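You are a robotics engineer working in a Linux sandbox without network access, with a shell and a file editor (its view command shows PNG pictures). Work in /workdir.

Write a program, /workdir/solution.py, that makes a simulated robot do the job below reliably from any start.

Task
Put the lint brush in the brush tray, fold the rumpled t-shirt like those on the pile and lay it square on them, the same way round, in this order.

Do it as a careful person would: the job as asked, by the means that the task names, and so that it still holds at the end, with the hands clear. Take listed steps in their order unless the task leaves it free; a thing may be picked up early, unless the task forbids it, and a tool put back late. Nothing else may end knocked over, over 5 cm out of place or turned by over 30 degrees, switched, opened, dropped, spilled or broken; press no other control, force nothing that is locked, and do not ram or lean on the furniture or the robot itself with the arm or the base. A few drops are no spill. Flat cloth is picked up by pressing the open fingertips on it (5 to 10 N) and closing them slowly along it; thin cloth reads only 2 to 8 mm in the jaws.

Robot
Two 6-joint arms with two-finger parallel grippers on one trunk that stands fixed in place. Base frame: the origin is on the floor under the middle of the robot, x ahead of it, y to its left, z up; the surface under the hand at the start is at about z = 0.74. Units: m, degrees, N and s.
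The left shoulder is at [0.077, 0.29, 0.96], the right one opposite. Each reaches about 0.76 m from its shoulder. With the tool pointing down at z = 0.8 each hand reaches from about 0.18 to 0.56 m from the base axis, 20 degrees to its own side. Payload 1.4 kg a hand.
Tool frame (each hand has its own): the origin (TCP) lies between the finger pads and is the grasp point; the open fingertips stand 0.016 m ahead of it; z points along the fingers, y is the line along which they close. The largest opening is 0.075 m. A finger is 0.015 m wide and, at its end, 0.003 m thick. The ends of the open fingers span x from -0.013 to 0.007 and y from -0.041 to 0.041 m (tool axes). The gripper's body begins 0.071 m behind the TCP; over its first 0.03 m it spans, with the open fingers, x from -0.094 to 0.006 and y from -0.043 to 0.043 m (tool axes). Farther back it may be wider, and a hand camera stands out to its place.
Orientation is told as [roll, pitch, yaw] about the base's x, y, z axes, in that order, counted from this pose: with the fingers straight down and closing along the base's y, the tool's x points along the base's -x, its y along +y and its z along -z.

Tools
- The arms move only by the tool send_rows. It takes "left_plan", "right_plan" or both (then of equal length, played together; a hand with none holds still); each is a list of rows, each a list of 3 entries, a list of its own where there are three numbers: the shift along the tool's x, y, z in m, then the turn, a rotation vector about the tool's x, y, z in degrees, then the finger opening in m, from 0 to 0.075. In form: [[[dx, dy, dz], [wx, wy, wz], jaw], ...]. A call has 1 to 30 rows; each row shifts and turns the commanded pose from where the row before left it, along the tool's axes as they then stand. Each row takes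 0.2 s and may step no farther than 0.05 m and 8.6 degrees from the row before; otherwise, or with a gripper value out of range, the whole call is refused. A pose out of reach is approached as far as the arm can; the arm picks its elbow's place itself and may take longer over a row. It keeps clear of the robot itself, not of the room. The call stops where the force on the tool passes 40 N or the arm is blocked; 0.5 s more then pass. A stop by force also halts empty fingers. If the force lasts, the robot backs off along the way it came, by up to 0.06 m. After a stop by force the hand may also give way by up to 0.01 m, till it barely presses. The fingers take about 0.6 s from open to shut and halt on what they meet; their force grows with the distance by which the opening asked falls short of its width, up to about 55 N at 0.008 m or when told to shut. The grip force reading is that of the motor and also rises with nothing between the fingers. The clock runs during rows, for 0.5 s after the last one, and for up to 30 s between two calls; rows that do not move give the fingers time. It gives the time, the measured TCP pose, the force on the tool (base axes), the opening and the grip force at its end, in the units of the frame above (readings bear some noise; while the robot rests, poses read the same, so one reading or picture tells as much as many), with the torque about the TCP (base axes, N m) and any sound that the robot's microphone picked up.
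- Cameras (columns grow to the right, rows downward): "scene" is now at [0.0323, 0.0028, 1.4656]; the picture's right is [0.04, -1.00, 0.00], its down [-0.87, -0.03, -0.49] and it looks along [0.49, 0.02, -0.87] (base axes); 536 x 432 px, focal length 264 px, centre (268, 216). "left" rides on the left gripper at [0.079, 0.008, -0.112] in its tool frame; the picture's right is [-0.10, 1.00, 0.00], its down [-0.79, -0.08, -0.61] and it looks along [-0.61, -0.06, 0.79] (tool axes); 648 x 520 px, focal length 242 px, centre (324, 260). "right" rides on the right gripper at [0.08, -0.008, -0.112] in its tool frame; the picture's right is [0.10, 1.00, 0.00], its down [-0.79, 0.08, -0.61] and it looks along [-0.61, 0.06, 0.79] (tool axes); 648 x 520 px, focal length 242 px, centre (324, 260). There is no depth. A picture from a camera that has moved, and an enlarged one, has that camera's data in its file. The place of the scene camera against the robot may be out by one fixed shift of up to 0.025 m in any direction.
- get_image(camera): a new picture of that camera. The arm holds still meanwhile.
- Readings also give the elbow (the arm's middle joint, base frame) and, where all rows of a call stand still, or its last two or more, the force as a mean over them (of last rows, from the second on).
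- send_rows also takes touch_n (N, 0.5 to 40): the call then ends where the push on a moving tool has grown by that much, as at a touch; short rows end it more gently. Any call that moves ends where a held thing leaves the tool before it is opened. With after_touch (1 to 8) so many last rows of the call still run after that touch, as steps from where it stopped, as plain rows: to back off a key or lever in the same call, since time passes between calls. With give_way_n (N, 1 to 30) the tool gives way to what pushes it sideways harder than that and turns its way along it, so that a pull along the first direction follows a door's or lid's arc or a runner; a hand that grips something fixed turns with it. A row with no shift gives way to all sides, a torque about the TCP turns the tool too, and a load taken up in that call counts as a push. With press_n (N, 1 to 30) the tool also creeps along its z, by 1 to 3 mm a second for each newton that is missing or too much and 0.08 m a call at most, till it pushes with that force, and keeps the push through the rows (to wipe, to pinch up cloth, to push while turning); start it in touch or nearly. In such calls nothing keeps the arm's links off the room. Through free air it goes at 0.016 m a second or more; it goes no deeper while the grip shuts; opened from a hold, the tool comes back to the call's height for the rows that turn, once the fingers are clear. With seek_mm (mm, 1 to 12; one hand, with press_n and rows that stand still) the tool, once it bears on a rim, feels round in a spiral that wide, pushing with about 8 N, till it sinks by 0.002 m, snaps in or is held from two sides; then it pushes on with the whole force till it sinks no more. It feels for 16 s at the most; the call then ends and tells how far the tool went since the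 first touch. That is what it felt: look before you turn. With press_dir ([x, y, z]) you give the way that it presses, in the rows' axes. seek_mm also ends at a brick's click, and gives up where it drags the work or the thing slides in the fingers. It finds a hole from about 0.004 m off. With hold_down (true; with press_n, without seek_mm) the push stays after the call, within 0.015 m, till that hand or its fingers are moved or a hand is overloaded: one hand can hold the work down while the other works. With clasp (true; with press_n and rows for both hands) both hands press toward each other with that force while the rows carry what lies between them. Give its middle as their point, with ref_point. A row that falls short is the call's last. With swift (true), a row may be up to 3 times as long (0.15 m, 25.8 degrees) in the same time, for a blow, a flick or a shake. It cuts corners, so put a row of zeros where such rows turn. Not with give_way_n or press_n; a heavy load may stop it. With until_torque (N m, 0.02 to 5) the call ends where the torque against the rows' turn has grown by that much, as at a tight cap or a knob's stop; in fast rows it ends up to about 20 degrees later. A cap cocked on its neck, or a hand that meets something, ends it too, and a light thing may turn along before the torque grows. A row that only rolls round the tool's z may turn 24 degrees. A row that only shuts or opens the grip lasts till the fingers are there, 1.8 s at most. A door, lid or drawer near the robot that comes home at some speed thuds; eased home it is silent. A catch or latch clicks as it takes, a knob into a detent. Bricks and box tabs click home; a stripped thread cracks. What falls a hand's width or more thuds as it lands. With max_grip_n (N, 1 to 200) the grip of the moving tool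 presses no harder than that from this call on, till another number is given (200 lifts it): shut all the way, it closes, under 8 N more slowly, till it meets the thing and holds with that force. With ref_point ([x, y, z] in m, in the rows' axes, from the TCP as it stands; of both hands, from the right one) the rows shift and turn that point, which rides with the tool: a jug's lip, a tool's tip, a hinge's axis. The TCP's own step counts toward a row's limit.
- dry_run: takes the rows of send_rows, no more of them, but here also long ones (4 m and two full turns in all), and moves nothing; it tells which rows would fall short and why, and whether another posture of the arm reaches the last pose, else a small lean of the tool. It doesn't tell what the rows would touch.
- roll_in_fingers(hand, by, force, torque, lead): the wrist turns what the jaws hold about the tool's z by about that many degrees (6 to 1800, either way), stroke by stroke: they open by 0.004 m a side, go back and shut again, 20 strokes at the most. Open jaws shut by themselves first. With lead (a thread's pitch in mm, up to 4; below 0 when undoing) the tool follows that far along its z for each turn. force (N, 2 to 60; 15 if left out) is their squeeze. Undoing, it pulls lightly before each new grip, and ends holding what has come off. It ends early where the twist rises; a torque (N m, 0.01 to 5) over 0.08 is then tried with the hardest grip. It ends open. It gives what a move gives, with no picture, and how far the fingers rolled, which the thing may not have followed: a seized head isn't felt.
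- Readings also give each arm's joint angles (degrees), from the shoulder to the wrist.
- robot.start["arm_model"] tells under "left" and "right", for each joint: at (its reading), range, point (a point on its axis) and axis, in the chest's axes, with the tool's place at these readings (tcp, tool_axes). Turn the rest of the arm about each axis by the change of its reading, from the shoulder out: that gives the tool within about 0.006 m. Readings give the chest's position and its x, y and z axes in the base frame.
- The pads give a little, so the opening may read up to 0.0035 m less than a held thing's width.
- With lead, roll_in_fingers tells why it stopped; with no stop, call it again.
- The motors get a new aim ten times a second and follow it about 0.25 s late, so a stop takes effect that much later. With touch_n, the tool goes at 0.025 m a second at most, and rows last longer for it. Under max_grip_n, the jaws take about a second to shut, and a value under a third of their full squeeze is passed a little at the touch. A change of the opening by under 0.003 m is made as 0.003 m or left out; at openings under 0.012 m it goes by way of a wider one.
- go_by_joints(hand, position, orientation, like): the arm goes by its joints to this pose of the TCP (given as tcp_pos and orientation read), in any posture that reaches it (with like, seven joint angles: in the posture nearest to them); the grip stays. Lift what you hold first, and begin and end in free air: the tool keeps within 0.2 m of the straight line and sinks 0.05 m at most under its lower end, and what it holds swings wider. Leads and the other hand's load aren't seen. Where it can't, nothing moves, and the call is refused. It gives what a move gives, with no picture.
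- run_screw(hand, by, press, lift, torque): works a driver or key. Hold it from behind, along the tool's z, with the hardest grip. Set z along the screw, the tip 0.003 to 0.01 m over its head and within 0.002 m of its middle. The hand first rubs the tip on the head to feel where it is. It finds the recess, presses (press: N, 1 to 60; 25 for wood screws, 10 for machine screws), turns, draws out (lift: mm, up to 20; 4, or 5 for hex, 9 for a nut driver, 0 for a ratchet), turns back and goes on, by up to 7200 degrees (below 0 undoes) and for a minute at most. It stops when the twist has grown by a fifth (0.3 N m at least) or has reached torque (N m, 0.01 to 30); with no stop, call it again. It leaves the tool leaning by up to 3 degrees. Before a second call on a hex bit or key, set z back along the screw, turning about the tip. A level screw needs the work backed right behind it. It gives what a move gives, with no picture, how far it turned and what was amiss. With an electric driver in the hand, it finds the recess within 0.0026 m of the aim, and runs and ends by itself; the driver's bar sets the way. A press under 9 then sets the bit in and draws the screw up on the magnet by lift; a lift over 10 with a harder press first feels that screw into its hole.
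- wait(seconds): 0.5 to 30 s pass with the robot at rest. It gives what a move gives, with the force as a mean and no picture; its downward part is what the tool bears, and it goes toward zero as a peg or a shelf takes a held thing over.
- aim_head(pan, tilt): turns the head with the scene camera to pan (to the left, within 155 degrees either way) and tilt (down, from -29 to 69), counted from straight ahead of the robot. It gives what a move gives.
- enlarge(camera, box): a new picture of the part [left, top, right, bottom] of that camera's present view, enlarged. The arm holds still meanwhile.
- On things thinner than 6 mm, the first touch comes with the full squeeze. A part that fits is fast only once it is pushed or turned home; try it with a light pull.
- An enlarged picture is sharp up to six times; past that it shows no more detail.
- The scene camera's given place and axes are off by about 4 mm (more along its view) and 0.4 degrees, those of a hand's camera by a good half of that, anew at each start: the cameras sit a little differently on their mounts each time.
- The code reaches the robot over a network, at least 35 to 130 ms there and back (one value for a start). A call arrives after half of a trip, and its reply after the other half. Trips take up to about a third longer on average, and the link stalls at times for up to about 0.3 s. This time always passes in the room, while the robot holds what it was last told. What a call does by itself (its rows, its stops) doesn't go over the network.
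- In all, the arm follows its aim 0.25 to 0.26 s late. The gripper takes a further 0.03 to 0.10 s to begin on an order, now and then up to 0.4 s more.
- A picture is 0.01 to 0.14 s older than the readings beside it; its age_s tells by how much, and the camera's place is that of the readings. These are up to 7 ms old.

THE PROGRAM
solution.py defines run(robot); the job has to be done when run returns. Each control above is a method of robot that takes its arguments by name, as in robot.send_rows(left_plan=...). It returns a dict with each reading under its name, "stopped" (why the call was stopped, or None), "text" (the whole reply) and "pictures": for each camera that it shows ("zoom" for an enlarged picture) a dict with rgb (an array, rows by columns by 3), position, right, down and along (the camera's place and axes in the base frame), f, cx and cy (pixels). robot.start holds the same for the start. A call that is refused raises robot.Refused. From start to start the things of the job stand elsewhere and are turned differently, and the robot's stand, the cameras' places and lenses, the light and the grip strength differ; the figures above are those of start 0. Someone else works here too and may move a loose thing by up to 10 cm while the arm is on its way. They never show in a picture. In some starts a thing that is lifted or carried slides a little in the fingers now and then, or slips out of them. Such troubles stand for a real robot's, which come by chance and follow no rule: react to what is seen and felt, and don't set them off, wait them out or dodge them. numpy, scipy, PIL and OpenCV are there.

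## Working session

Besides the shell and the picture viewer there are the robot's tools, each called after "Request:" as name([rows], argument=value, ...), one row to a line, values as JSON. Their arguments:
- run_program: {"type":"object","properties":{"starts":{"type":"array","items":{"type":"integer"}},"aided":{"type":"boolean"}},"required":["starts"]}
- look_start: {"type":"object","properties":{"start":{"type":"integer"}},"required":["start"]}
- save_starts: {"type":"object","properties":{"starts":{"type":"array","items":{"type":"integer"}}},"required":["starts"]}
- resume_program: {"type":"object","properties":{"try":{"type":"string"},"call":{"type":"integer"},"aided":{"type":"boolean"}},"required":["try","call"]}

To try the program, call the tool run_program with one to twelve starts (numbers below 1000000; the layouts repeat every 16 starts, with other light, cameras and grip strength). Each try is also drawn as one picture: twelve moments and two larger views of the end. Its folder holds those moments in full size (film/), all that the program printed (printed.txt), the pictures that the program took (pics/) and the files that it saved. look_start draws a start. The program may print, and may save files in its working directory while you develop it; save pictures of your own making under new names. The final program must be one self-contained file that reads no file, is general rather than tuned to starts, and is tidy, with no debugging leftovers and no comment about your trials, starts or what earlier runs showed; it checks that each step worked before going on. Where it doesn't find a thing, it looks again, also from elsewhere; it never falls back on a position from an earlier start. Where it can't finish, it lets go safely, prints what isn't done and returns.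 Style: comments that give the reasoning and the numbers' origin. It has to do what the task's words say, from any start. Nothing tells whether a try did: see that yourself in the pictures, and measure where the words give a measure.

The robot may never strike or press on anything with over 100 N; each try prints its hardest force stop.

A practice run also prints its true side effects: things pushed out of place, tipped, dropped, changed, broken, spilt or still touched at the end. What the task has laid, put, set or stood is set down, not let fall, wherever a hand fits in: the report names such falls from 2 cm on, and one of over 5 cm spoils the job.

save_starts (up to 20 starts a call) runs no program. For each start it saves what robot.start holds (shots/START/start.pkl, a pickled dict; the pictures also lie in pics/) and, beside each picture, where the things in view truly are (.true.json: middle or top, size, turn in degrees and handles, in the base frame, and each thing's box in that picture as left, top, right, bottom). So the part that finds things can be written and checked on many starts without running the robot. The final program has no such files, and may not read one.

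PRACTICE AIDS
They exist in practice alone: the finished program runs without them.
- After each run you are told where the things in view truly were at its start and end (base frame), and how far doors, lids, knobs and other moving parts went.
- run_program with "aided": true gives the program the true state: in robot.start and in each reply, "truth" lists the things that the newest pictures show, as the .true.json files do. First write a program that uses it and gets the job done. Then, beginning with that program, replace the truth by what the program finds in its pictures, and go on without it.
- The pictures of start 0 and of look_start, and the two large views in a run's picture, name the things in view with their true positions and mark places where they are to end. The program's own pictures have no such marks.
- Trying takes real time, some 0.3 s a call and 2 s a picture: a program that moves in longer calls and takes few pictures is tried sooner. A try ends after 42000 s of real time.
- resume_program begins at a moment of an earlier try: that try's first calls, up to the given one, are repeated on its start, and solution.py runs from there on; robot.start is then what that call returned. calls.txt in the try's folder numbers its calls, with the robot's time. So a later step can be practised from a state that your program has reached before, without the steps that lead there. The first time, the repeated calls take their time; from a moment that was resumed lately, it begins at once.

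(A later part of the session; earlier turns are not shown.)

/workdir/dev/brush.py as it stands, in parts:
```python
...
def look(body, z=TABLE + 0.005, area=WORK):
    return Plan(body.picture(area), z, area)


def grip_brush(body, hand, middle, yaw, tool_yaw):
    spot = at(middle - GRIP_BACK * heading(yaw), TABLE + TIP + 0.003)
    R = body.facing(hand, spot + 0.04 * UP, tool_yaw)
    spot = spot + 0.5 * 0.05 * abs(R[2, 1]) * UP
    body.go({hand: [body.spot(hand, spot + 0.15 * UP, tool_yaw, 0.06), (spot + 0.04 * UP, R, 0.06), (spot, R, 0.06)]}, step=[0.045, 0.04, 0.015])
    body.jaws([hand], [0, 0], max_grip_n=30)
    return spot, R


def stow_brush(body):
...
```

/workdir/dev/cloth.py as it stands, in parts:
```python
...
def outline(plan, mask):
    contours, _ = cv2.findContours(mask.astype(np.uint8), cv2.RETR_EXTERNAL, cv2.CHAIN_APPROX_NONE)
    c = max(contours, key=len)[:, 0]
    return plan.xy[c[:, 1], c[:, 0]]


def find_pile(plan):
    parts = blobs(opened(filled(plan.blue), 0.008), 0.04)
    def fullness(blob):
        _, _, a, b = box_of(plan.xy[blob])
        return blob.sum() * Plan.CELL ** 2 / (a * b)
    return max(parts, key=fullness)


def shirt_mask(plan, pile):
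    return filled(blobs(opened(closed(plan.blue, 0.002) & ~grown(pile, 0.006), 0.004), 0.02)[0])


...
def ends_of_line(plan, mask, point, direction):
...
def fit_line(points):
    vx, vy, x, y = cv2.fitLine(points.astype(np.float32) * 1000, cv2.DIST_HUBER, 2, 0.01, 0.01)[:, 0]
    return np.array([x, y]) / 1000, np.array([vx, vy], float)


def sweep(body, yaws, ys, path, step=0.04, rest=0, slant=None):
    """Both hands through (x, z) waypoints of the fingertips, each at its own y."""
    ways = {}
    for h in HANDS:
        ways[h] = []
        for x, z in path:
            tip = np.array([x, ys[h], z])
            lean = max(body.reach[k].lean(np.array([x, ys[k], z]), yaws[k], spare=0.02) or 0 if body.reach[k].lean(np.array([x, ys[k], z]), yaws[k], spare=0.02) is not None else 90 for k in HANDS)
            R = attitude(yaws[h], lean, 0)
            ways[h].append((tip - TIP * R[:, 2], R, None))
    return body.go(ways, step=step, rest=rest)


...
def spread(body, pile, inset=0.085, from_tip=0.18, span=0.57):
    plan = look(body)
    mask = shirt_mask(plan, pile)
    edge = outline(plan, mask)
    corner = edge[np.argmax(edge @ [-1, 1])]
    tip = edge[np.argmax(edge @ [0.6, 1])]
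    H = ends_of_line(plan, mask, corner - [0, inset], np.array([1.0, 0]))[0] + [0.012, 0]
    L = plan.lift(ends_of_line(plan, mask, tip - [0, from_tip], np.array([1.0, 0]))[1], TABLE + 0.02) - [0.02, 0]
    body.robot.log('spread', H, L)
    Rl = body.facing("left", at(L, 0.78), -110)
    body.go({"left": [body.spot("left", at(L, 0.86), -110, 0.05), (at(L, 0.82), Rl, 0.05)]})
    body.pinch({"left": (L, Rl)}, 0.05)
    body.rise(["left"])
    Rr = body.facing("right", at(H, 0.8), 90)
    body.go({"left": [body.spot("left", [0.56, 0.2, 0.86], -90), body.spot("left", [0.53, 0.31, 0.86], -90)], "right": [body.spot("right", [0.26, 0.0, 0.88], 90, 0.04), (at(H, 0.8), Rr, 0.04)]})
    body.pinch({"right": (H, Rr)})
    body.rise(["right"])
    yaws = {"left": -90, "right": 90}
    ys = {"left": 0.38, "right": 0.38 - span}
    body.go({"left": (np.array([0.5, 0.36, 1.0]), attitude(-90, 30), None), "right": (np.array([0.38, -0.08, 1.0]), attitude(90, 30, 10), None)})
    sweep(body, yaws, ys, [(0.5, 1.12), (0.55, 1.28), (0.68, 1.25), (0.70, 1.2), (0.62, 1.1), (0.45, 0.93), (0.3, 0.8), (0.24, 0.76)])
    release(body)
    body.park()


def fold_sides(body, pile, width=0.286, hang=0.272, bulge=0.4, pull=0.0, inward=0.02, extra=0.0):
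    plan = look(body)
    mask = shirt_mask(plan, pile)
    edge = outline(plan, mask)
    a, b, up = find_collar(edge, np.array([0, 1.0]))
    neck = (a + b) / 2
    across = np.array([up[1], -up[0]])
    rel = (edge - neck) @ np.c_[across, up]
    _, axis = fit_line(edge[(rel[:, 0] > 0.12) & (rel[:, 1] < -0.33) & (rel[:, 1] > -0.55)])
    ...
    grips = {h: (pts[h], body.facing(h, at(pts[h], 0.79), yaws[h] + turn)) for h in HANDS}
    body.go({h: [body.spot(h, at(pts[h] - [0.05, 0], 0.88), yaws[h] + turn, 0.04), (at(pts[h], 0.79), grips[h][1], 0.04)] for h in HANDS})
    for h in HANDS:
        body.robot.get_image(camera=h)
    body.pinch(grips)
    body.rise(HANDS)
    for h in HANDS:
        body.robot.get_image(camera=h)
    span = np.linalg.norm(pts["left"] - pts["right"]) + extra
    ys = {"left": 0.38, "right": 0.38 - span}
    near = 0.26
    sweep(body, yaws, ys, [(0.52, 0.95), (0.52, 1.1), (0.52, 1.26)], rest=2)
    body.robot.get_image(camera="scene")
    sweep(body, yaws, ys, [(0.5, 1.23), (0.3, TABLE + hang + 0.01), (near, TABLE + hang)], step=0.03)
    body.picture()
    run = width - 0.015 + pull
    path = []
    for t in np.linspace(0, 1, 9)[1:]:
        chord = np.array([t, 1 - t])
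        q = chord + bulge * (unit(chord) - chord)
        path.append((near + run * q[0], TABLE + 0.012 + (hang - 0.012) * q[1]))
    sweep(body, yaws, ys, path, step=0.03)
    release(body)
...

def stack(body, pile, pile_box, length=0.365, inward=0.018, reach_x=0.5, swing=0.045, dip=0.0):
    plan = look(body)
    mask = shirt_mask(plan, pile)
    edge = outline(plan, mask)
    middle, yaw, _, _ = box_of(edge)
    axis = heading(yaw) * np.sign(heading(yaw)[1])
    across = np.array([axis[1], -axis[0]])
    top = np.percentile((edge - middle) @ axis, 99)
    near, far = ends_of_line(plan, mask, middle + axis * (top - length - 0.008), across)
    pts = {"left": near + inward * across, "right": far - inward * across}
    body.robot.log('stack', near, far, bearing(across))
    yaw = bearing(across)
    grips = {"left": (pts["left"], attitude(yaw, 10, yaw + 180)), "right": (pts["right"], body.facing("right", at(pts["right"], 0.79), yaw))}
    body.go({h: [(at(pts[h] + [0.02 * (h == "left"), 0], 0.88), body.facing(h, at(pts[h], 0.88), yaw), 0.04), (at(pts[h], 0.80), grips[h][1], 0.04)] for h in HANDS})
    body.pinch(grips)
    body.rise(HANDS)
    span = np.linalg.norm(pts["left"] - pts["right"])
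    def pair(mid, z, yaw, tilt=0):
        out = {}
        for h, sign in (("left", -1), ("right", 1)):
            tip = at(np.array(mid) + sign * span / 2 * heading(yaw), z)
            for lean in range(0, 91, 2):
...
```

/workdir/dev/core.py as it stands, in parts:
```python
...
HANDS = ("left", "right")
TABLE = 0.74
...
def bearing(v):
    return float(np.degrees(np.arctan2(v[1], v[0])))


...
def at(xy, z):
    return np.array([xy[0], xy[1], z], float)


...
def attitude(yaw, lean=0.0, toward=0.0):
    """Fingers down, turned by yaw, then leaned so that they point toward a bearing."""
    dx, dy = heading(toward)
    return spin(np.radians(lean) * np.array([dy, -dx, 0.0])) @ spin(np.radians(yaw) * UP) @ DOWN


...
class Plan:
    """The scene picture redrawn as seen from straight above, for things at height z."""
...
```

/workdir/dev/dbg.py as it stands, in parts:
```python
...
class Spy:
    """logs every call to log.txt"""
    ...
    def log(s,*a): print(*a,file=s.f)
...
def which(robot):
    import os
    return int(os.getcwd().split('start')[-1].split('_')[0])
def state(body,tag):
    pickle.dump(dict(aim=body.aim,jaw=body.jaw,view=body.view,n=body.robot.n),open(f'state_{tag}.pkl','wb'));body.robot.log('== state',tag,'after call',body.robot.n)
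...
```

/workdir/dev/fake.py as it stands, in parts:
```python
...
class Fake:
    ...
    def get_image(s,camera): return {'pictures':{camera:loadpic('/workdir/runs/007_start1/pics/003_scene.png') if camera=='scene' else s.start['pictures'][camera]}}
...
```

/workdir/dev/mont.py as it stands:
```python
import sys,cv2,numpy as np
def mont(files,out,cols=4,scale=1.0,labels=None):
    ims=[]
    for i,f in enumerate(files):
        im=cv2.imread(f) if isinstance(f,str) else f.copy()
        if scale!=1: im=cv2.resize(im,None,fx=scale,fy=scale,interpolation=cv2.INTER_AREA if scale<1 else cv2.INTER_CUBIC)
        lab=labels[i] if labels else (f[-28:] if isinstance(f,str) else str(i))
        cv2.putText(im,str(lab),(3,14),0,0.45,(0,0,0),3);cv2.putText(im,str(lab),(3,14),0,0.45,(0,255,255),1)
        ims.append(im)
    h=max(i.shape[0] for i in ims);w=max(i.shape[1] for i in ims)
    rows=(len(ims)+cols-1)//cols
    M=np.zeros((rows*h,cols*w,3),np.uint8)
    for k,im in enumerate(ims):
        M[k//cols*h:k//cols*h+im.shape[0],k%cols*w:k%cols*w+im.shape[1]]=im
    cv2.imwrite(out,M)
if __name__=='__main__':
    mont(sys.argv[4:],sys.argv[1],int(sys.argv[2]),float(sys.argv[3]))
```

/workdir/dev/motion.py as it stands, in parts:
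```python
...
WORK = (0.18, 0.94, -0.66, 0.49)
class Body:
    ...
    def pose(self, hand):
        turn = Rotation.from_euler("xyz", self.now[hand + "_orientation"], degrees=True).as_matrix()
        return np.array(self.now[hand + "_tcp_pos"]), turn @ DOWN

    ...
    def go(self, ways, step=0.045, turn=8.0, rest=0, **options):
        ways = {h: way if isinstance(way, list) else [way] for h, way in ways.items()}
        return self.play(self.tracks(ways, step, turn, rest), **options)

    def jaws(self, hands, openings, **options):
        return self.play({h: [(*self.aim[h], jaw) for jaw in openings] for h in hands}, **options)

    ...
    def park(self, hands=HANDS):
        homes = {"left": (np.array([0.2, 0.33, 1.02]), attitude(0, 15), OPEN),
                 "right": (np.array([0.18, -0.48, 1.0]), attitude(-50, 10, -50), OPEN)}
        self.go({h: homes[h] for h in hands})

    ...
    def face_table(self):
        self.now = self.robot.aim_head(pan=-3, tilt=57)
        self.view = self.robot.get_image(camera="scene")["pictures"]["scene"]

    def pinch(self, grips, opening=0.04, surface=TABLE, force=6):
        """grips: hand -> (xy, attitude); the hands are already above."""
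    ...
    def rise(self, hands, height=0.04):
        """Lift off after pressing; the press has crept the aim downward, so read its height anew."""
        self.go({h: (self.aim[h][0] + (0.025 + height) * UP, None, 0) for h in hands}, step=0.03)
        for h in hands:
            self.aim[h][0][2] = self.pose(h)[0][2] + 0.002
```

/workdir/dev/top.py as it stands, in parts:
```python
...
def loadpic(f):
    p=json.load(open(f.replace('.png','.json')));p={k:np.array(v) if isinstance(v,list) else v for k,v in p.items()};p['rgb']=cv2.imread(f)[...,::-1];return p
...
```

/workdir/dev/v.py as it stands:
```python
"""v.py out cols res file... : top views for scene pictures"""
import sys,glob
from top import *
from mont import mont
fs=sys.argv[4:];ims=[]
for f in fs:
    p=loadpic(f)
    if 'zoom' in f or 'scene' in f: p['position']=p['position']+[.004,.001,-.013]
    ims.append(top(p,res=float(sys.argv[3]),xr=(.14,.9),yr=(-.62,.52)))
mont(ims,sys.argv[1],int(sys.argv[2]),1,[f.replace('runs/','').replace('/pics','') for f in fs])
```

```bash
cd /workdir; ls runs/008_start0/pics | grep png | tr '\n' ' '; cat runs/008_start0/log.txt | sed -n '1,400p' | cut -c1-230 | awk '/state flat/{f=1} f'; for i in 0 1 2 3 4 5; do ls runs/008_start$i/pics/*zoom.png | sed -n 5p; done
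```

```text
000_left.png 000_right.png 000_scene.png 003_scene.png 004_zoom.png 005_zoom.png 013_zoom.png 025_zoom.png 044_zoom.png 047_left.png 048_right.png 053_left.png 054_right.png 056_scene.png 058_zoom.png 064_zoom.png 071_scene.png 077_zoom.png 078_zoom.png == state flat after call 33
#34 enlarge {'camera': 'scene', 'box': [68, 121, 512, 337]} t=None real=467
      shirt [[0.175, -0.168, 0.742], [0.596, -0.21, 0.745], [0.662, 0.337, 0.744], [0.4, 0.31, 0.741]] neck [0.302, 0.398, 0.742] open 0.71 top 0.781 {}
fold [0.288 0.421] 95.55297103303681 92.73497599299887 [ 0.46113691 -0.20645329] [0.43164829 0.41084278]
#35 send_rows {'left_plan': 21, 'right_plan': 21} t=84.9 real=470
      l [0.4294, 0.3893, 0.8033] [-0.3, -0.6, -87.2] F [-6.3, 0.5, 0.6] w 0.0416 g 0.1
      r [0.4571, -0.1871, 0.8019] [0.0, 0.4, 92.5] F [-7.3, -2.7, 0.7] w 0.04 g 0.0
#36 get_image {'camera': 'left'} t=None real=471
#37 get_image {'camera': 'right'} t=None real=471
#38 send_rows {'left_plan': 2, 'right_plan': 2} t=86.0 real=473
      l [0.437, 0.3908, 0.7763] [0.6, -0.5, -87.2] F [0.3, 0.1, 3.3] w 0.0416 g 0.2
      r [0.4658, -0.1844, 0.7738] [-1.0, 0.1, 92.5] F [0.2, 1.2, 1.3] w 0.04 g 0.1
#39 send_rows {'left_plan': 11, 'right_plan': 11, 'press_n': 6, 'press_dir': [0.0, 0.0, 1.0], 'max_grip_n': 35} t=90.4 real=515
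      l [0.4399, 0.3939, 0.7558] [1.4, 1.0, -87.1] F [-4.4, -1.0, 9.6] w 0.0033 g 35.3
      r [0.4654, -0.1846, 0.7589] [-1.0, 0.2, 92.5] F [-5.3, -0.4, 8.9] w 0.0031 g 34.4
#40 send_rows {'left_plan': 3, 'right_plan': 3} t=91.5 real=527
      l [0.431, 0.3925, 0.7952] [-0.8, 0.7, -87.1] F [-0.5, -0.7, -3.5] w 0.0033 g 34.0
      r [0.4592, -0.1871, 0.7948] [0.7, 0.7, 92.5] F [-0.1, 0.5, -2.1] w 0.0031 g 34.1
#41 get_image {'camera': 'left'} t=None real=528
#42 get_image {'camera': 'right'} t=None real=529
#43 send_rows {'left_plan': 15, 'right_plan': 15} t=95.2 real=565
      l [0.5056, 0.3767, 1.2577] [59.1, -0.3, -90.7] F [2.5, -1.7, 1.7] w 0.0031 g 33.3
      r [0.511, -0.1935, 1.256] [-58.8, 0.6, 90.6] F [0.0, -0.6, -2.3] w 0.0031 g 33.6
#44 get_image {'camera': 'scene'} t=None real=566
      shirt [[0.535, -0.259, 0.932], [0.548, -0.229, 1.14], [0.546, 0.325, 1.026], [0.513, 0.262, 0.764]] neck [0.514, 0.396, 1.114] open 0.15 top 1.262 {}
#45 send_rows {'left_plan': 14, 'right_plan': 14} t=98.7 real=593
      l [0.2642, 0.376, 1.0327] [2.3, -0.9, -90.0] F [5.4, -0.2, 3.6] w 0.0031 g 33.0
      r [0.2637, -0.1952, 1.032] [-2.2, 0.0, 89.9] F [4.5, 2.4, 3.5] w 0.0029 g 32.3
#46 enlarge {'camera': 'scene', 'box': [68, 121, 512, 337]} t=None real=594
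      shirt [[0.344, -0.253, 0.742], [0.29, -0.228, 0.903], [0.298, 0.329, 0.799], [0.507, 0.255, 0.742]] neck [0.269, 0.403, 0.89] open 0.35 top 1.029 {}
#47 send_rows {'left_plan': 16, 'right_plan': 16} t=102.5 real=626
      l [0.5283, 0.3797, 0.7757] [-0.2, -0.7, -90.0] F [-12.1, -1.2, 2.3] w 0.0031 g 33.3
      r [0.5288, -0.1964, 0.7789] [-0.1, 0.3, 89.8] F [-12.6, -3.7, 1.4] w 0.0029 g 32.7
#48 send_rows {'left_plan': 5, 'right_plan': 5} t=105.1 real=646
      l [0.5298, 0.3805, 0.8541] [-0.6, -0.3, -90.0] F [-0.6, 0.6, -2.5] w 0.0251 g 0.2
      r [0.5299, -0.1982, 0.8521] [0.9, 0.6, 89.8] F [-3.1, -0.3, -2.0] w 0.0249 g 0.1
#49 send_rows {'left_plan': 18, 'right_plan': 18} t=109.5 real=648
      l [0.2049, 0.3278, 1.0248] [-0.1, -15.0, -1.0] F [1.9, -1.3, 0.7] w 0.075 g 0.1
      r [0.1805, -0.4795, 1.0014] [-0.4, -9.7, -49.6] F [-1.9, 2.1, -5.2] w 0.075 g 0.0
== state strip after call 49
#50 enlarge {'camera': 'scene', 'box': [68, 121, 512, 337]} t=None real=649
      shirt [[0.37, -0.25, 0.742], [0.456, -0.225, 0.742], [0.334, 0.323, 0.746], [0.507, 0.255, 0.741]] neck [0.401, 0.408, 0.742] open 0.45 top 0.783 {}
stack [0.28582273 0.04416403] [0.5048039  0.04703591] 0.7513769865036035
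#51 send_rows {'left_plan': 16, 'right_plan': 16} t=112.9 real=651 !!left hand out of reach, approached as far as the arm can: row 14 (row 14: the arm would meet the other arm; short by 0.025 m and 1.0 degrees) !!right hand out of
      l [0.3153, 0.0689, 0.8973] [0.1, -1.9, 0.4] F [-3.5, 4.0, -0.9] w 0.0398 g 0.1
      r [0.471, 0.0058, 0.8976] [13.7, -17.2, -5.9] F [-10.0, -7.1, -2.5] w 0.04 g 0.0
#52 send_rows {'left_plan': 5, 'right_plan': 5} t=113.7 real=651 !!right hand out of reach, approached as far as the arm can: row 1 (row 1: the arm would meet the other arm; short by 0.03 m and 2.0 degrees)
      l [0.3148, 0.0617, 0.8698] [0.2, 1.1, 0.8] F [4.0, -2.5, 1.4] w 0.0398 g 0.1
      r [0.4715, 0.0064, 0.8947] [13.4, -17.0, -5.6] F [-6.3, -4.2, -0.8] w 0.04 g 0.1
#53 send_rows {'left_plan': 11, 'right_plan': 11, 'press_n': 6, 'press_dir': [0.021767235324127963, -0.08751183404352329, 0.9959256329509161], 'max_grip_n': 35} t=117.4 real=653
      l [0.3139, 0.0581, 0.8374] [-0.3, 1.0, 0.9] F [0.6, 1.0, 1.7] w 0.0 g 0.1
      r [0.4779, 0.0124, 0.8649] [13.5, -16.8, -5.2] F [-3.4, -2.3, 1.2] w 0.0 g 0.1
#54 send_rows {'left_plan': 3, 'right_plan': 3} t=118.0 real=654 STOP stopped in row 1 (left hand): the arm was blocked (forearm on the other arm); the commanded pose is now the measured one
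      l [0.3141, 0.0588, 0.8377] [-0.2, 1.0, 0.9] F [0.4, 0.2, -0.7] w 0.0 g 0.0
      r [0.4783, 0.012, 0.8654] [13.5, -16.9, -5.3] F [0.5, -0.4, -0.5] w 0.0 g 0.1
#55 send_rows {'left_plan': 22, 'right_plan': 22} t=118.8 real=654 !!left hand out of reach, approached as far as the arm can: row 1 (row 1: the arm would meet the other arm; short by 0.011 m and 0.0 degrees) !!right hand out of r
      l [0.312, 0.0599, 0.8494] [0.6, 2.0, 1.0] F [-1.5, 1.1, -2.4] w 0.0 g 0.1
      r [0.4796, 0.0132, 0.8712] [13.6, -17.0, -5.1] F [-10.3, -7.8, -1.7] w 0.0 g 0.0
#56 get_image {'camera': 'scene'} t=None real=655
      shirt [[0.37, -0.25, 0.742], [0.456, -0.225, 0.742], [0.334, 0.323, 0.746], [0.507, 0.255, 0.741]] neck [0.401, 0.408, 0.742] open 0.45 top 0.783 {}
#57 send_rows {'left_plan': 30, 'right_plan': 30} t=119.6 real=655 !!left hand out of reach, approached as far as the arm can: row 1 (row 1: the arm would meet the other arm; short by 0.022 m and 5.0 degrees)
      l [0.3141, 0.0515, 0.8564] [-0.1, 0.2, -0.2] F [-1.3, 2.3, -3.0] w 0.0 g 0.1
      r [0.4771, -0.015, 0.8812] [14.3, -16.9, -9.8] F [9.5, 6.1, 1.6] w 0.0 g 0.1
#58 send_rows {'left_plan': 5, 'right_plan': 5} t=122.2 real=657
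      l [0.3135, 0.0514, 0.9485] [-0.4, -0.3, -0.2] F [-2.4, 3.5, -3.4] w 0.0251 g 0.1
      r [0.4753, -0.0174, 0.9688] [14.3, -16.8, -9.8] F [-1.4, -0.1, -3.4] w 0.0251 g 0.1
#59 send_rows {'left_plan': 6} t=123.4 real=657 !!left hand out of reach, approached as far as the arm can: row 3 (row 3: the arm would meet the other arm; short by 0.007 m and 5.0 degrees)
      l [0.3091, 0.0343, 0.9698] [-0.7, -2.8, -17.0] F [-3.4, 6.2, -2.7] w 0.0251 g 0.1
#60 send_rows {'left_plan': 13, 'right_plan': 13} t=126.5 real=659
      l [0.2091, 0.3287, 1.0212] [0.7, -15.6, -1.2] F [1.8, -3.9, 0.1] w 0.075 g 0.0
      r [0.1778, -0.4806, 0.9979] [0.6, -10.3, -50.8] F [-1.6, 3.9, -4.3] w 0.075 g 0.0
== state done after call 60
#61 enlarge {'camera': 'scene', 'box': [68, 121, 512, 337]} t=None real=660
      shirt [[0.37, -0.25, 0.742], [0.456, -0.225, 0.742], [0.334, 0.323, 0.746], [0.507, 0.255, 0.741]] neck [0.401, 0.408, 0.742] open 0.45 top 0.783 {}
#62 enlarge {'camera': 'scene', 'box': [310, 179, 494, 330]} t=None real=660
      shirt [[0.37, -0.25, 0.742], [0.456, -0.225, 0.742], [0.334, 0.323, 0.746], [0.507, 0.255, 0.741]] neck [0.401, 0.408, 0.742] open 0.45 top 0.783 {}
runs/008_start0/pics/044_zoom.png
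runs/008_start1/pics/045_zoom.png
runs/008_start2/pics/045_zoom.png
runs/008_start3/pics/045_zoom.png
runs/008_start4/pics/044_zoom.png
runs/008_start5/pics/044_zoom.png
```

```bash
cd /workdir; python3 dev/v.py view/a.png 3 .002 runs/008_start0/pics/044_zoom.png runs/008_start0/pics/058_zoom.png runs/008_start0/pics/064_zoom.png $(ls runs/008_start1/pics/*zoom.png | sed -n 5,7p) $(ls runs/008_start5/pics/*zoom.png | sed -n 5,7p) runs/008_start2/pics/045_zoom.png runs/008_start3/pics/045_zoom.png runs/008_start4/pics/044_zoom.png
```

```text
(no output)
```

View /workdir/view/a.png

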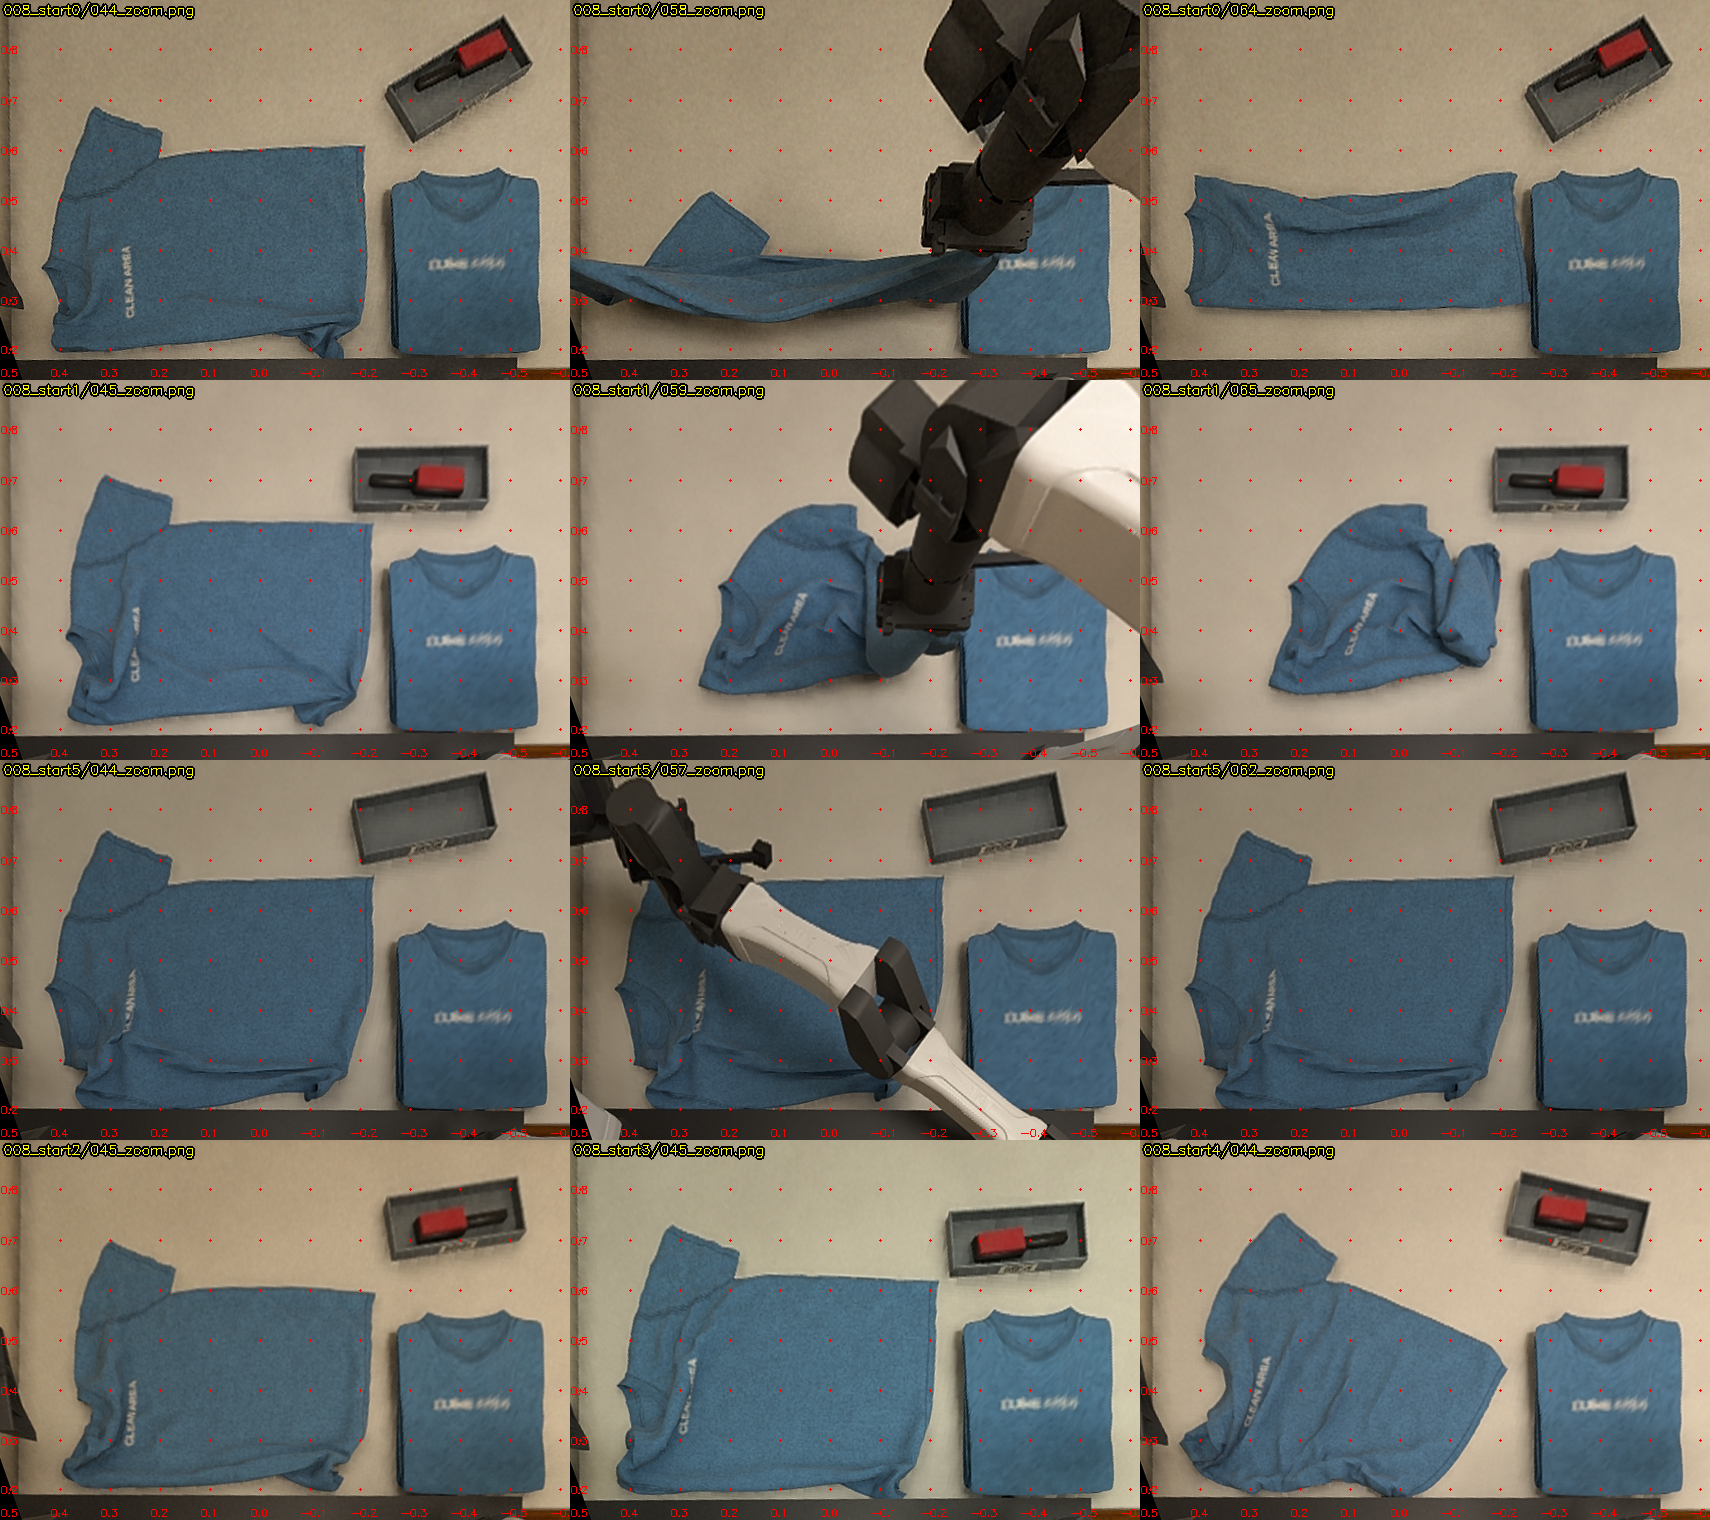

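```bash
cd /workdir; for i in 1 5; do echo == $i; cat runs/008_start$i/log.txt | cut -c1-260 | awk '/state flat/{f=1} /state strip/{f=0} f' | grep -v -e shirt -e get_image -e enlarge | head -24; done; echo; awk '/state brush/{exit} 1' runs/008_start5/log.txt | grep -v shirt | cut -c1-260
```

```text
== 1
== state flat after call 33
fold [0.453 0.378] 84.55966796899449 90.03512515682179 [ 0.59636597 -0.21891223] [0.59601591 0.35208767]
#35 send_rows {'left_plan': 21, 'right_plan': 21} t=79.8 real=465
      l [0.5946, 0.3309, 0.8124] [4.5, -0.4, -89.6] F [9.8, -0.6, 1.5] w 0.0392 g 0.1
      r [0.5947, -0.1963, 0.7988] [-9.7, -2.1, 90.2] F [-2.4, -1.0, 0.5] w 0.0392 g 0.1
#38 send_rows {'left_plan': 2, 'right_plan': 2} t=81.0 real=467
      l [0.5968, 0.3318, 0.7888] [5.2, -0.5, -89.6] F [3.0, -0.7, 1.4] w 0.0392 g 0.1
      r [0.5971, -0.1966, 0.7779] [-10.7, -2.4, 90.2] F [-7.8, -1.1, 2.4] w 0.0392 g 0.1
#39 send_rows {'left_plan': 11, 'right_plan': 11, 'press_n': 6, 'press_dir': [0.01406379974257857, 0.05089467991206084, 0.9986049975307801], 'max_grip_n': 35} t=89.0 real=528
      l [0.61, 0.335, 0.7556] [6.6, 0.7, -89.8] F [-7.4, -0.2, 9.1] w 0.0 g 0.2
      r [0.6101, -0.1957, 0.7595] [-12.5, -2.1, 90.0] F [-10.0, -2.0, 10.4] w 0.002 g 33.6
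#40 send_rows {'left_plan': 3, 'right_plan': 3} t=90.1 real=538
      l [0.5942, 0.3341, 0.7701] [2.4, 0.5, -89.9] F [-6.1, -0.4, -2.4] w 0.0 g 0.0
      r [0.5949, -0.1998, 0.7722] [-8.4, -1.0, 90.0] F [-3.1, -0.6, -2.0] w 0.002 g 33.9
#43 send_rows {'left_plan': 16, 'right_plan': 16} t=93.0 real=562 !!right hand out of reach, approached as far as the arm can: row 10 (row 10: joint 4 at its end (1 is at the shoulder); short by 0.027 m and 3.0 degrees)
      l [0.5173, 0.3807, 1.1204] [31.2, 0.0, -90.0] F [9.7, 1.2, 6.7] w 0.0 g 0.1
      r [0.5173, -0.149, 1.0901] [-26.7, -0.2, 90.3] F [-0.3, -1.1, -2.6] w 0.002 g 33.4
#45 send_rows {'left_plan': 18, 'right_plan': 18} t=97.2 real=597
      l [0.2641, 0.3799, 1.0107] [1.6, -0.2, -89.8] F [2.0, -2.1, 0.6] w 0.0 g 0.2
      r [0.2665, -0.1516, 1.007] [-1.8, 0.5, 90.0] F [5.0, 3.8, 4.2] w 0.002 g 33.2
#47 send_rows {'left_plan': 16, 'right_plan': 16} t=101.0 real=631
      l [0.5319, 0.3815, 0.7803] [0.6, -0.5, -90.1] F [-9.2, -0.6, 1.2] w 0.0 g 0.0
      r [0.5405, -0.1529, 0.7847] [-2.6, 0.4, 89.6] F [-14.6, -4.6, 0.8] w 0.002 g 34.0
#48 send_rows {'left_plan': 5, 'right_plan': 5} t=103.3 real=651
== 5
== state flat after call 33
fold [0.508 0.406] 75.96375653207355 91.5775799516203 [0.65703004 0.18902062] [0.65234985 0.35895619]
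#35 send_rows {'left_plan': 22, 'right_plan': 22} t=83.6 real=418 !!right hand out of reach, approached as far as the arm can: row 21 (row 21: the arm is stretched; short by 0.015 m and 2.0 degrees)
      l [0.6334, 0.3374, 0.835] [15.4, 0.2, -88.0] F [-4.7, 0.4, 0.7] w 0.039 g 0.0
      r [0.63, 0.2118, 0.8411] [-80.9, -40.0, 125.7] F [-2.5, -1.3, 1.5] w 0.0405 g 0.1
#38 send_rows {'left_plan': 3, 'right_plan': 3} t=84.5 real=420 !!right hand out of reach, approached as far as the arm can: row 1 (row 1: the arm is stretched; short by 0.022 m and 2.0 degrees)
      l [0.6454, 0.337, 0.8123] [17.6, 0.5, -88.1] F [-7.1, -0.4, 1.1] w 0.039 g 0.0
      r [0.6323, 0.206, 0.8238] [-82.2, -39.8, 126.2] F [1.5, 2.3, -2.1] w 0.0405 g 0.1
#39 send_rows {'left_plan': 11, 'right_plan': 11, 'press_n': 6, 'press_dir': [0.5023183007789243, 0.3827340023782894, 0.7753650805433979], 'max_grip_n': 35} t=85.3 real=421 !!right hand out of reach, approached as far as the arm can: row 1 (row 1: the arm is s
      l [0.6444, 0.3378, 0.8075] [17.1, 0.5, -88.1] F [-9.4, 0.3, 0.5] w 0.039 g 0.1
      r [0.6347, 0.2086, 0.8416] [-84.6, -40.1, 127.8] F [-2.2, -1.7, 4.2] w 0.0405 g 0.1
#40 send_rows {'left_plan': 3, 'right_plan': 3} t=87.0 real=422
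      l [0.6476, 0.3389, 0.8698] [17.5, 0.7, -88.2] F [-5.3, 0.4, 1.3] w 0.0 g 38.8
      r [0.6349, 0.2078, 0.8836] [-82.3, -39.8, 126.2] F [3.6, 3.2, -2.1] w 0.0 g 7.9
#43 send_rows {'left_plan': 17, 'right_plan': 17} t=88.3 real=424 !!right hand out of reach, approached as far as the arm can: row 3 (row 3: the arm is stretched; short by 0.013 m and 5.0 degrees)
      l [0.5951, 0.3682, 0.9089] [41.6, 0.4, -86.9] F [10.2, 1.6, 0.0] w 0.0 g 38.9
      r [0.5833, 0.2243, 0.9104] [-72.2, -26.3, 112.8] F [0.0, 1.4, -0.4] w 0.0 g 7.6
#45 send_rows {'left_plan': 24, 'right_plan': 24} t=89.2 real=426 !!right hand out of reach, approached as far as the arm can: row 1 (row 1: the arm is stretched; short by 0.01 m and 1.0 degrees)
      l [0.5824, 0.373, 0.9295] [44.3, 0.9, -86.7] F [9.5, 2.0, -1.3] w 0.0 g 39.0
      r [0.577, 0.2284, 0.9385] [-75.4, -26.6, 112.8] F [0.6, 2.4, -0.3] w 0.0 g 7.0
#47 send_rows {'left_plan': 25, 'right_plan': 25} t=90.7 real=428 !!right hand out of reach, approached as far as the arm can: row 4 (row 4: the arm would meet the other arm; short by 0.018 m and 3.0 degrees)
      l [0.4886, 0.3984, 0.9747] [47.3, 2.9, -84.4] F [16.3, 7.9, -1.1] w 0.0 g 39.5
      r [0.4869, 0.2316, 0.9682] [-64.5, -19.9, 103.1] F [-2.7, 1.6, 2.7] w 0.0 g 7.3
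#48 send_rows {'left_plan': 5, 'right_plan': 5} t=92.0 real=428 !!right hand out of reach, approached as far as the arm can: row 3 (row 3: the arm is stretched; short by 0.011 m and 0.0 degrees)

#1 send_rows {'left_plan': 9, 'right_plan': 9} t=2.4 real=1
      l [0.2011, 0.3328, 1.0213] [0.4, -14.9, 0.4] F [0.1, -2.6, 1.2] w 0.075 g 0.0
      r [0.1756, -0.4765, 1.0001] [-0.4, -9.6, -50.2] F [-1.3, 5.9, -5.0] w 0.075 g 0.0
#2 aim_head {'pan': -3, 'tilt': 57} t=3.5 real=2
#3 get_image {'camera': 'scene'} t=None real=2
#4 enlarge {'camera': 'scene', 'box': [77, 125, 501, 331]} t=None real=3
#5 enlarge {'camera': 'scene', 'box': [77, 125, 501, 331]} t=None real=3
#6 send_rows {'left_plan': 11} t=6.5 real=4
      l [0.3812, 0.2631, 0.7656] [-0.3, -0.4, 16.5] F [-2.0, 1.4, 4.5] w 0.06 g 0.1
#7 send_rows {'left_plan': 2, 'max_grip_n': 30} t=8.4 real=6
      l [0.3805, 0.264, 0.7653] [-0.1, -0.3, 16.6] F [-1.1, -0.3, 3.2] w 0.0355 g 26.7
#8 send_rows {'left_plan': 9} t=10.8 real=7
      l [0.2783, 0.2183, 0.7681] [-0.4, -0.9, -4.5] F [-2.1, 1.1, 8.2] w 0.0344 g 25.3
#9 send_rows {'left_plan': 1} t=11.7 real=8
      l [0.276, 0.2187, 0.7655] [-0.2, -0.3, -4.7] F [0.9, 0.6, 3.3] w 0.0602 g 0.0
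#10 send_rows {'left_plan': 9} t=14.1 real=9
      l [0.303, 0.3527, 1.0379] [0.6, -19.8, 0.3] F [-0.7, -2.2, -2.4] w 0.075 g 0.1
#11 enlarge {'camera': 'scene', 'box': [77, 125, 501, 331]} t=None real=10
#12 send_rows {'right_plan': 9} t=16.5 real=11
      r [0.2994, -0.0997, 0.9467] [-0.3, -0.7, 19.3] F [-6.4, -5.2, -3.3] w 0.075 g 0.1
#13 send_rows {'right_plan': 14} t=19.8 real=13
      r [0.2795, 0.2321, 0.7851] [18.7, -7.1, -1.7] F [0.6, 2.5, 4.5] w 0.06 g 0.0
#14 send_rows {'right_plan': 2, 'max_grip_n': 30} t=23.0 real=15
      r [0.2795, 0.2306, 0.7759] [18.2, -7.0, -2.0] F [-0.8, -0.4, 1.7] w 0.0 g 32.8
#15 send_rows {'right_plan': 24} t=28.3 real=17
      r [0.7565, -0.2839, 0.8189] [48.6, -5.5, -80.9] F [-15.6, 0.4, 3.1] w 0.0 g 32.5
#16 send_rows {'right_plan': 5} t=29.9 real=18
      r [0.7566, -0.2855, 0.7779] [48.6, -5.5, -81.0] F [6.1, -0.5, 1.2] w 0.0 g 32.0
#17 send_rows {'right_plan': 1, 'max_grip_n': 200} t=31.0 real=19
      r [0.7557, -0.2858, 0.7749] [48.4, -5.4, -80.9] F [-7.7, 1.1, 2.2] w 0.0446 g 0.0
#18 send_rows {'right_plan': 7} t=33.0 real=20
      r [0.6706, -0.2914, 0.8972] [47.8, -4.8, -81.2] F [11.1, -0.8, -1.3] w 0.0446 g 0.0
#19 send_rows {'left_plan': 12, 'right_plan': 12} t=36.0 real=22
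      l [0.2027, 0.3281, 1.0223] [-0.4, -15.9, 0.3] F [1.3, 1.4, 2.7] w 0.075 g 0.0
      r [0.1833, -0.482, 0.997] [0.3, -9.4, -50.4] F [0.1, 3.1, -4.8] w 0.0728 g 0.1
```

```bash
cd /workdir; python3 dev/mont.py view/b.png 3 .8 runs/008_start0/pics/047_left.png runs/008_start0/pics/048_right.png runs/008_start0/pics/056_scene.png runs/008_start0/pics/053_left.png runs/008_start0/pics/054_right.png $(ls runs/008_start1/pics/*left.png | sed -n 2p)
```

```text
(no output)
```

View /workdir/view/b.png

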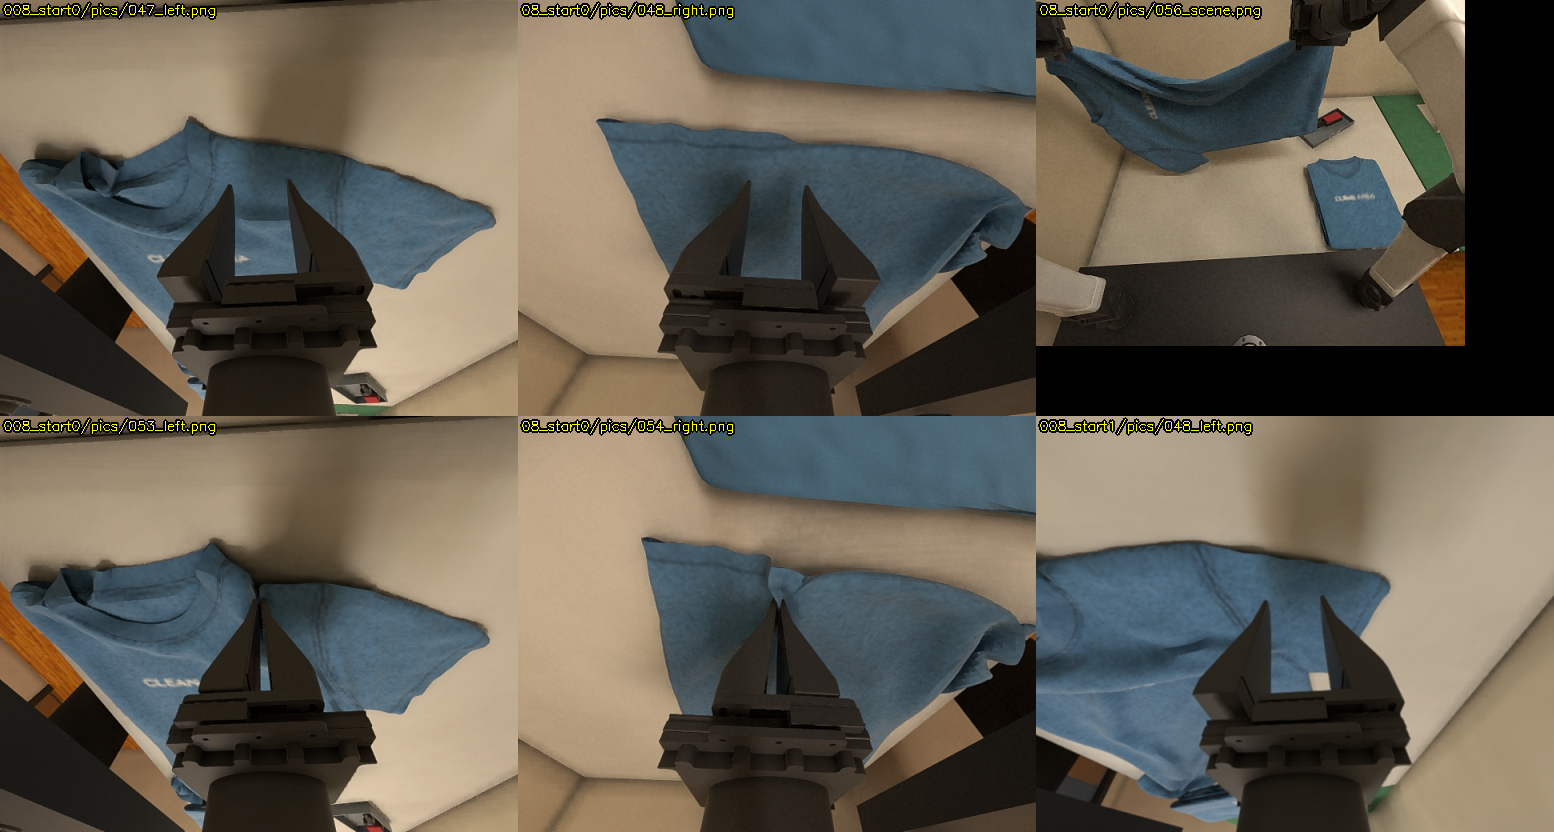

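```bash
cd /workdir; python3 - <<'E'
s=open('dev/motion.py').read()
s=s.replace('''    def jaws(self''','''    def settle(self, goals, within=0.003, tries=3):
        """The soft joints stop short of the aim; shift the aim by what is missing."""
        for _ in range(tries):
            miss = {h: goal - self.pose(h)[0] for h, goal in goals.items()}
            if max(np.abs(m).max() for m in miss.values()) < within:
                break
            if not self.go({h: (self.aim[h][0] + np.clip(0.8 * m, -0.015, 0.015), None, None) for h, m in miss.items()}, rest=1):
                break

    def jaws(self''')
open('dev/motion.py','w').write(s)
s=open('dev/brush.py').read()
s=s.replace('''    body.jaws([hand], [0, 0], max_grip_n=30)''','''    body.settle({hand: spot})
    body.jaws([hand], [0, 0], max_grip_n=30)''')
open('dev/brush.py','w').write(s)
s=open('dev/cloth.py').read()
a=s.index("def fold_sides");b=s.index("    yaws = {",a)
s=s[:a]+'''def walk(edge, start, end):
    """The outline from one of its points to another, the short way round."""
    n = len(edge)
    step = 1 if (end - start) % n < n / 2 else -1
    return edge[(start + step * np.arange((step * (end - start)) % n + 1)) % n]


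def far_side(edge):
    tip, corner, neck = (int(np.argmax(edge @ d)) for d in ([1, 0.5], [1, -1], [-1, 1]))
    side = walk(edge, corner, tip)
    seam = side[np.linalg.norm(side - side[0], axis=1) < 0.33][10:]
    point, axis = fit_line(seam)
    axis *= np.sign(axis[1])
    across = np.array([axis[1], -axis[0]])
    top = walk(edge, tip, neck)
    d = np.linalg.norm(top - top[0], axis=1)
    _, slope = fit_line(top[(d > 0.15) & (d < 0.28)])
    out = np.array([-slope[1], slope[0]]) * np.sign(slope[0])
    near = top[(d > 0.27) & (d < 0.38)]
    collar = near[np.argmax(near @ out)]
    return dict(tip=top[0], corner=side[0], point=point, axis=axis, across=across, top=top, collar=collar, out=out,
                bent=np.abs((seam - point) @ across).max())


def fold_sides(body, pile, width=0.286, hang=0.285, bulge=0.3, pull=0.0, inward=0.02, extra=0.02, flap=0.09):
    plan = look(body)
    mask = shirt_mask(plan, pile)
    edge = outline(plan, mask)
    f = far_side(edge)
    axis, across = f["axis"], f["across"]
    hem, _ = ends_of_line(plan, mask, f["point"] - across * flap, axis)
    shoulder = f["top"][np.argmax(np.linalg.norm(f["top"] - f["collar"], axis=1) < 0.062)]
    pts = {"left": shoulder - inward * axis, "right": hem + inward * axis}
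    body.robot.log('fold', f["collar"], np.linalg.norm(f["collar"] - f["tip"]), f["bent"], bearing(axis), hem, shoulder)
'''+s[b:]
s=s.replace('''    for h in HANDS:
        body.robot.get_image(camera=h)
    body.pinch(grips)
    body.rise(HANDS)
    for h in HANDS:
        body.robot.get_image(camera=h)
''','''    for h in HANDS:
        body.robot.get_image(camera=h)
    body.pinch(grips)
    body.rise(HANDS)
''')
s=s.replace('''[(0.52, 0.95), (0.52, 1.1), (0.52, 1.26)], rest=2)''','''[(0.53, 0.93), (0.55, 1.1), (0.53, 1.26)], rest=2)
    body.robot.log('span', span, body.pose("left")[0][1] - body.pose("right")[0][1])''')
s=s.replace('''            R = attitude(yaws[h], lean, 0)''','''            R = attitude(yaws[h], max(lean, (z - 0.95) * 220), 0)''')
s=s.replace('''attitude(yaw, 10, yaw + 180)), "right"''','''attitude(yaw)), "right"''')
s=s.replace('''(at(pts[h] + [0.02 * (h == "left"), 0], 0.88)''','''(at(pts[h], 0.88)''')
s=s.replace('''    span = np.linalg.norm(pts["left"] - pts["right"])
    def pair''','''    body.robot.get_image(camera="left")
    span = np.linalg.norm(pts["left"] - pts["right"]) + extra
    def pair''').replace("swing=0.045, dip=0.0):","swing=0.045, dip=0.0, extra=0.01):")
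s=s.replace('''    body.robot.get_image(camera="scene")
    run([((reach_x''','''    body.robot.get_image(camera="scene")
    body.robot.get_image(camera="right")
    run([((reach_x''')
open('dev/cloth.py','w').write(s)
E
cat > solution.py <<'E'
import sys;sys.path.insert(0,'/workdir/dev')
from cloth import *
import dbg
def run(robot):
    v=dbg.which(robot)%6;robot=dbg.Spy(robot)
    b=Body(robot);b.park();b.face_table()
    pile=find_pile(look(b))
    stow_brush(b);dbg.state(b,'brush')
    spread(b,pile,**[{},dict(span=.6),dict(span=.59),dict(inset=.05),dict(from_tip=.15,span=.6),dict(inset=.06,from_tip=.13,span=.6)][v]);dbg.state(b,'flat')
    fold_sides(b,pile,**[{},dict(extra=.03),dict(bulge=.6,extra=.03),dict(extra=.04),dict(bulge=0,extra=.02),dict(pull=.015,extra=.03)][v]);dbg.state(b,'strip')
    stack(b,pile,((.367,-.396),.185),**[{},dict(dip=.02),dict(swing=.02),dict(dip=.04),{},dict(swing=.02,dip=.03)][v]);dbg.state(b,'done')
    look(b);look(b,area=(.16,.62,-.6,-.2))
E
cat > /tmp/t.py <<'E'
import sys,glob;sys.path.insert(0,'/workdir/dev')
from cloth import *
from top import loadpic
def L(f):
    p=loadpic(f);p['position']=p['position']+[.004,.001,-.013];return Plan(p,TABLE+.005,WORK)
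for i in range(6):
    zs=sorted(glob.glob(f'runs/008_start{i}/pics/*zoom.png'))
    pile=find_pile(L(zs[0]));pl=L(zs[4]);m=shirt_mask(pl,pile);f=far_side(outline(pl,m))
    print(i,f['tip'],f['corner'],f['collar'],round(np.linalg.norm(f['collar']-f['tip']),3),round(f['bent'],3),round(bearing(f['axis'])))
E
python3 /tmp/t.py; python3 dev/fake.py runs/008_start0/pics/{004,005,013,025,044,064}_zoom.png
```

```text
0 [0.68  0.328] [ 0.602 -0.204] [0.366 0.428] 0.33 0.003 92
1 [0.702 0.306] [ 0.606 -0.22 ] [0.39  0.384] 0.322 0.002 90
2 [0.69  0.296] [ 0.586 -0.222] [0.428 0.368] 0.272 0.005 89
3 [0.722 0.316] [ 0.612 -0.21 ] [0.41  0.416] 0.328 0.003 88
4 [0.746 0.24 ] [ 0.468 -0.192] [0.518 0.386] 0.271 0.003 67
5 [0.75  0.306] [ 0.658 -0.22 ] [0.444 0.422] 0.327 0.002 91
UNREACH call 41 left 2 [ 0.491 -0.287  1.143] -0.0 [11. 93. 36.] 0.52
```

```bash
cd /workdir; sed -i 's/shoulder = f\["top"\]\[np.argmax(np.linalg.norm(f\["top"\] - f\["collar"\], axis=1) < 0.062)\]/shoulder = f["top"][np.argmax(np.linalg.norm(f["top"] - f["tip"], axis=1) > 0.268)]/' dev/cloth.py; grep -n "shoulder = " dev/cloth.py; sed -i 's/reach_x=0.5,/reach_x=0.49,/' dev/cloth.py;  python3 dev/fake.py runs/008_start0/pics/{004,005,013,025,044,064}_zoom.png
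```

```text
134:    shoulder = f["top"][np.argmax(np.linalg.norm(f["top"] - f["tip"], axis=1) > 0.268)]
```

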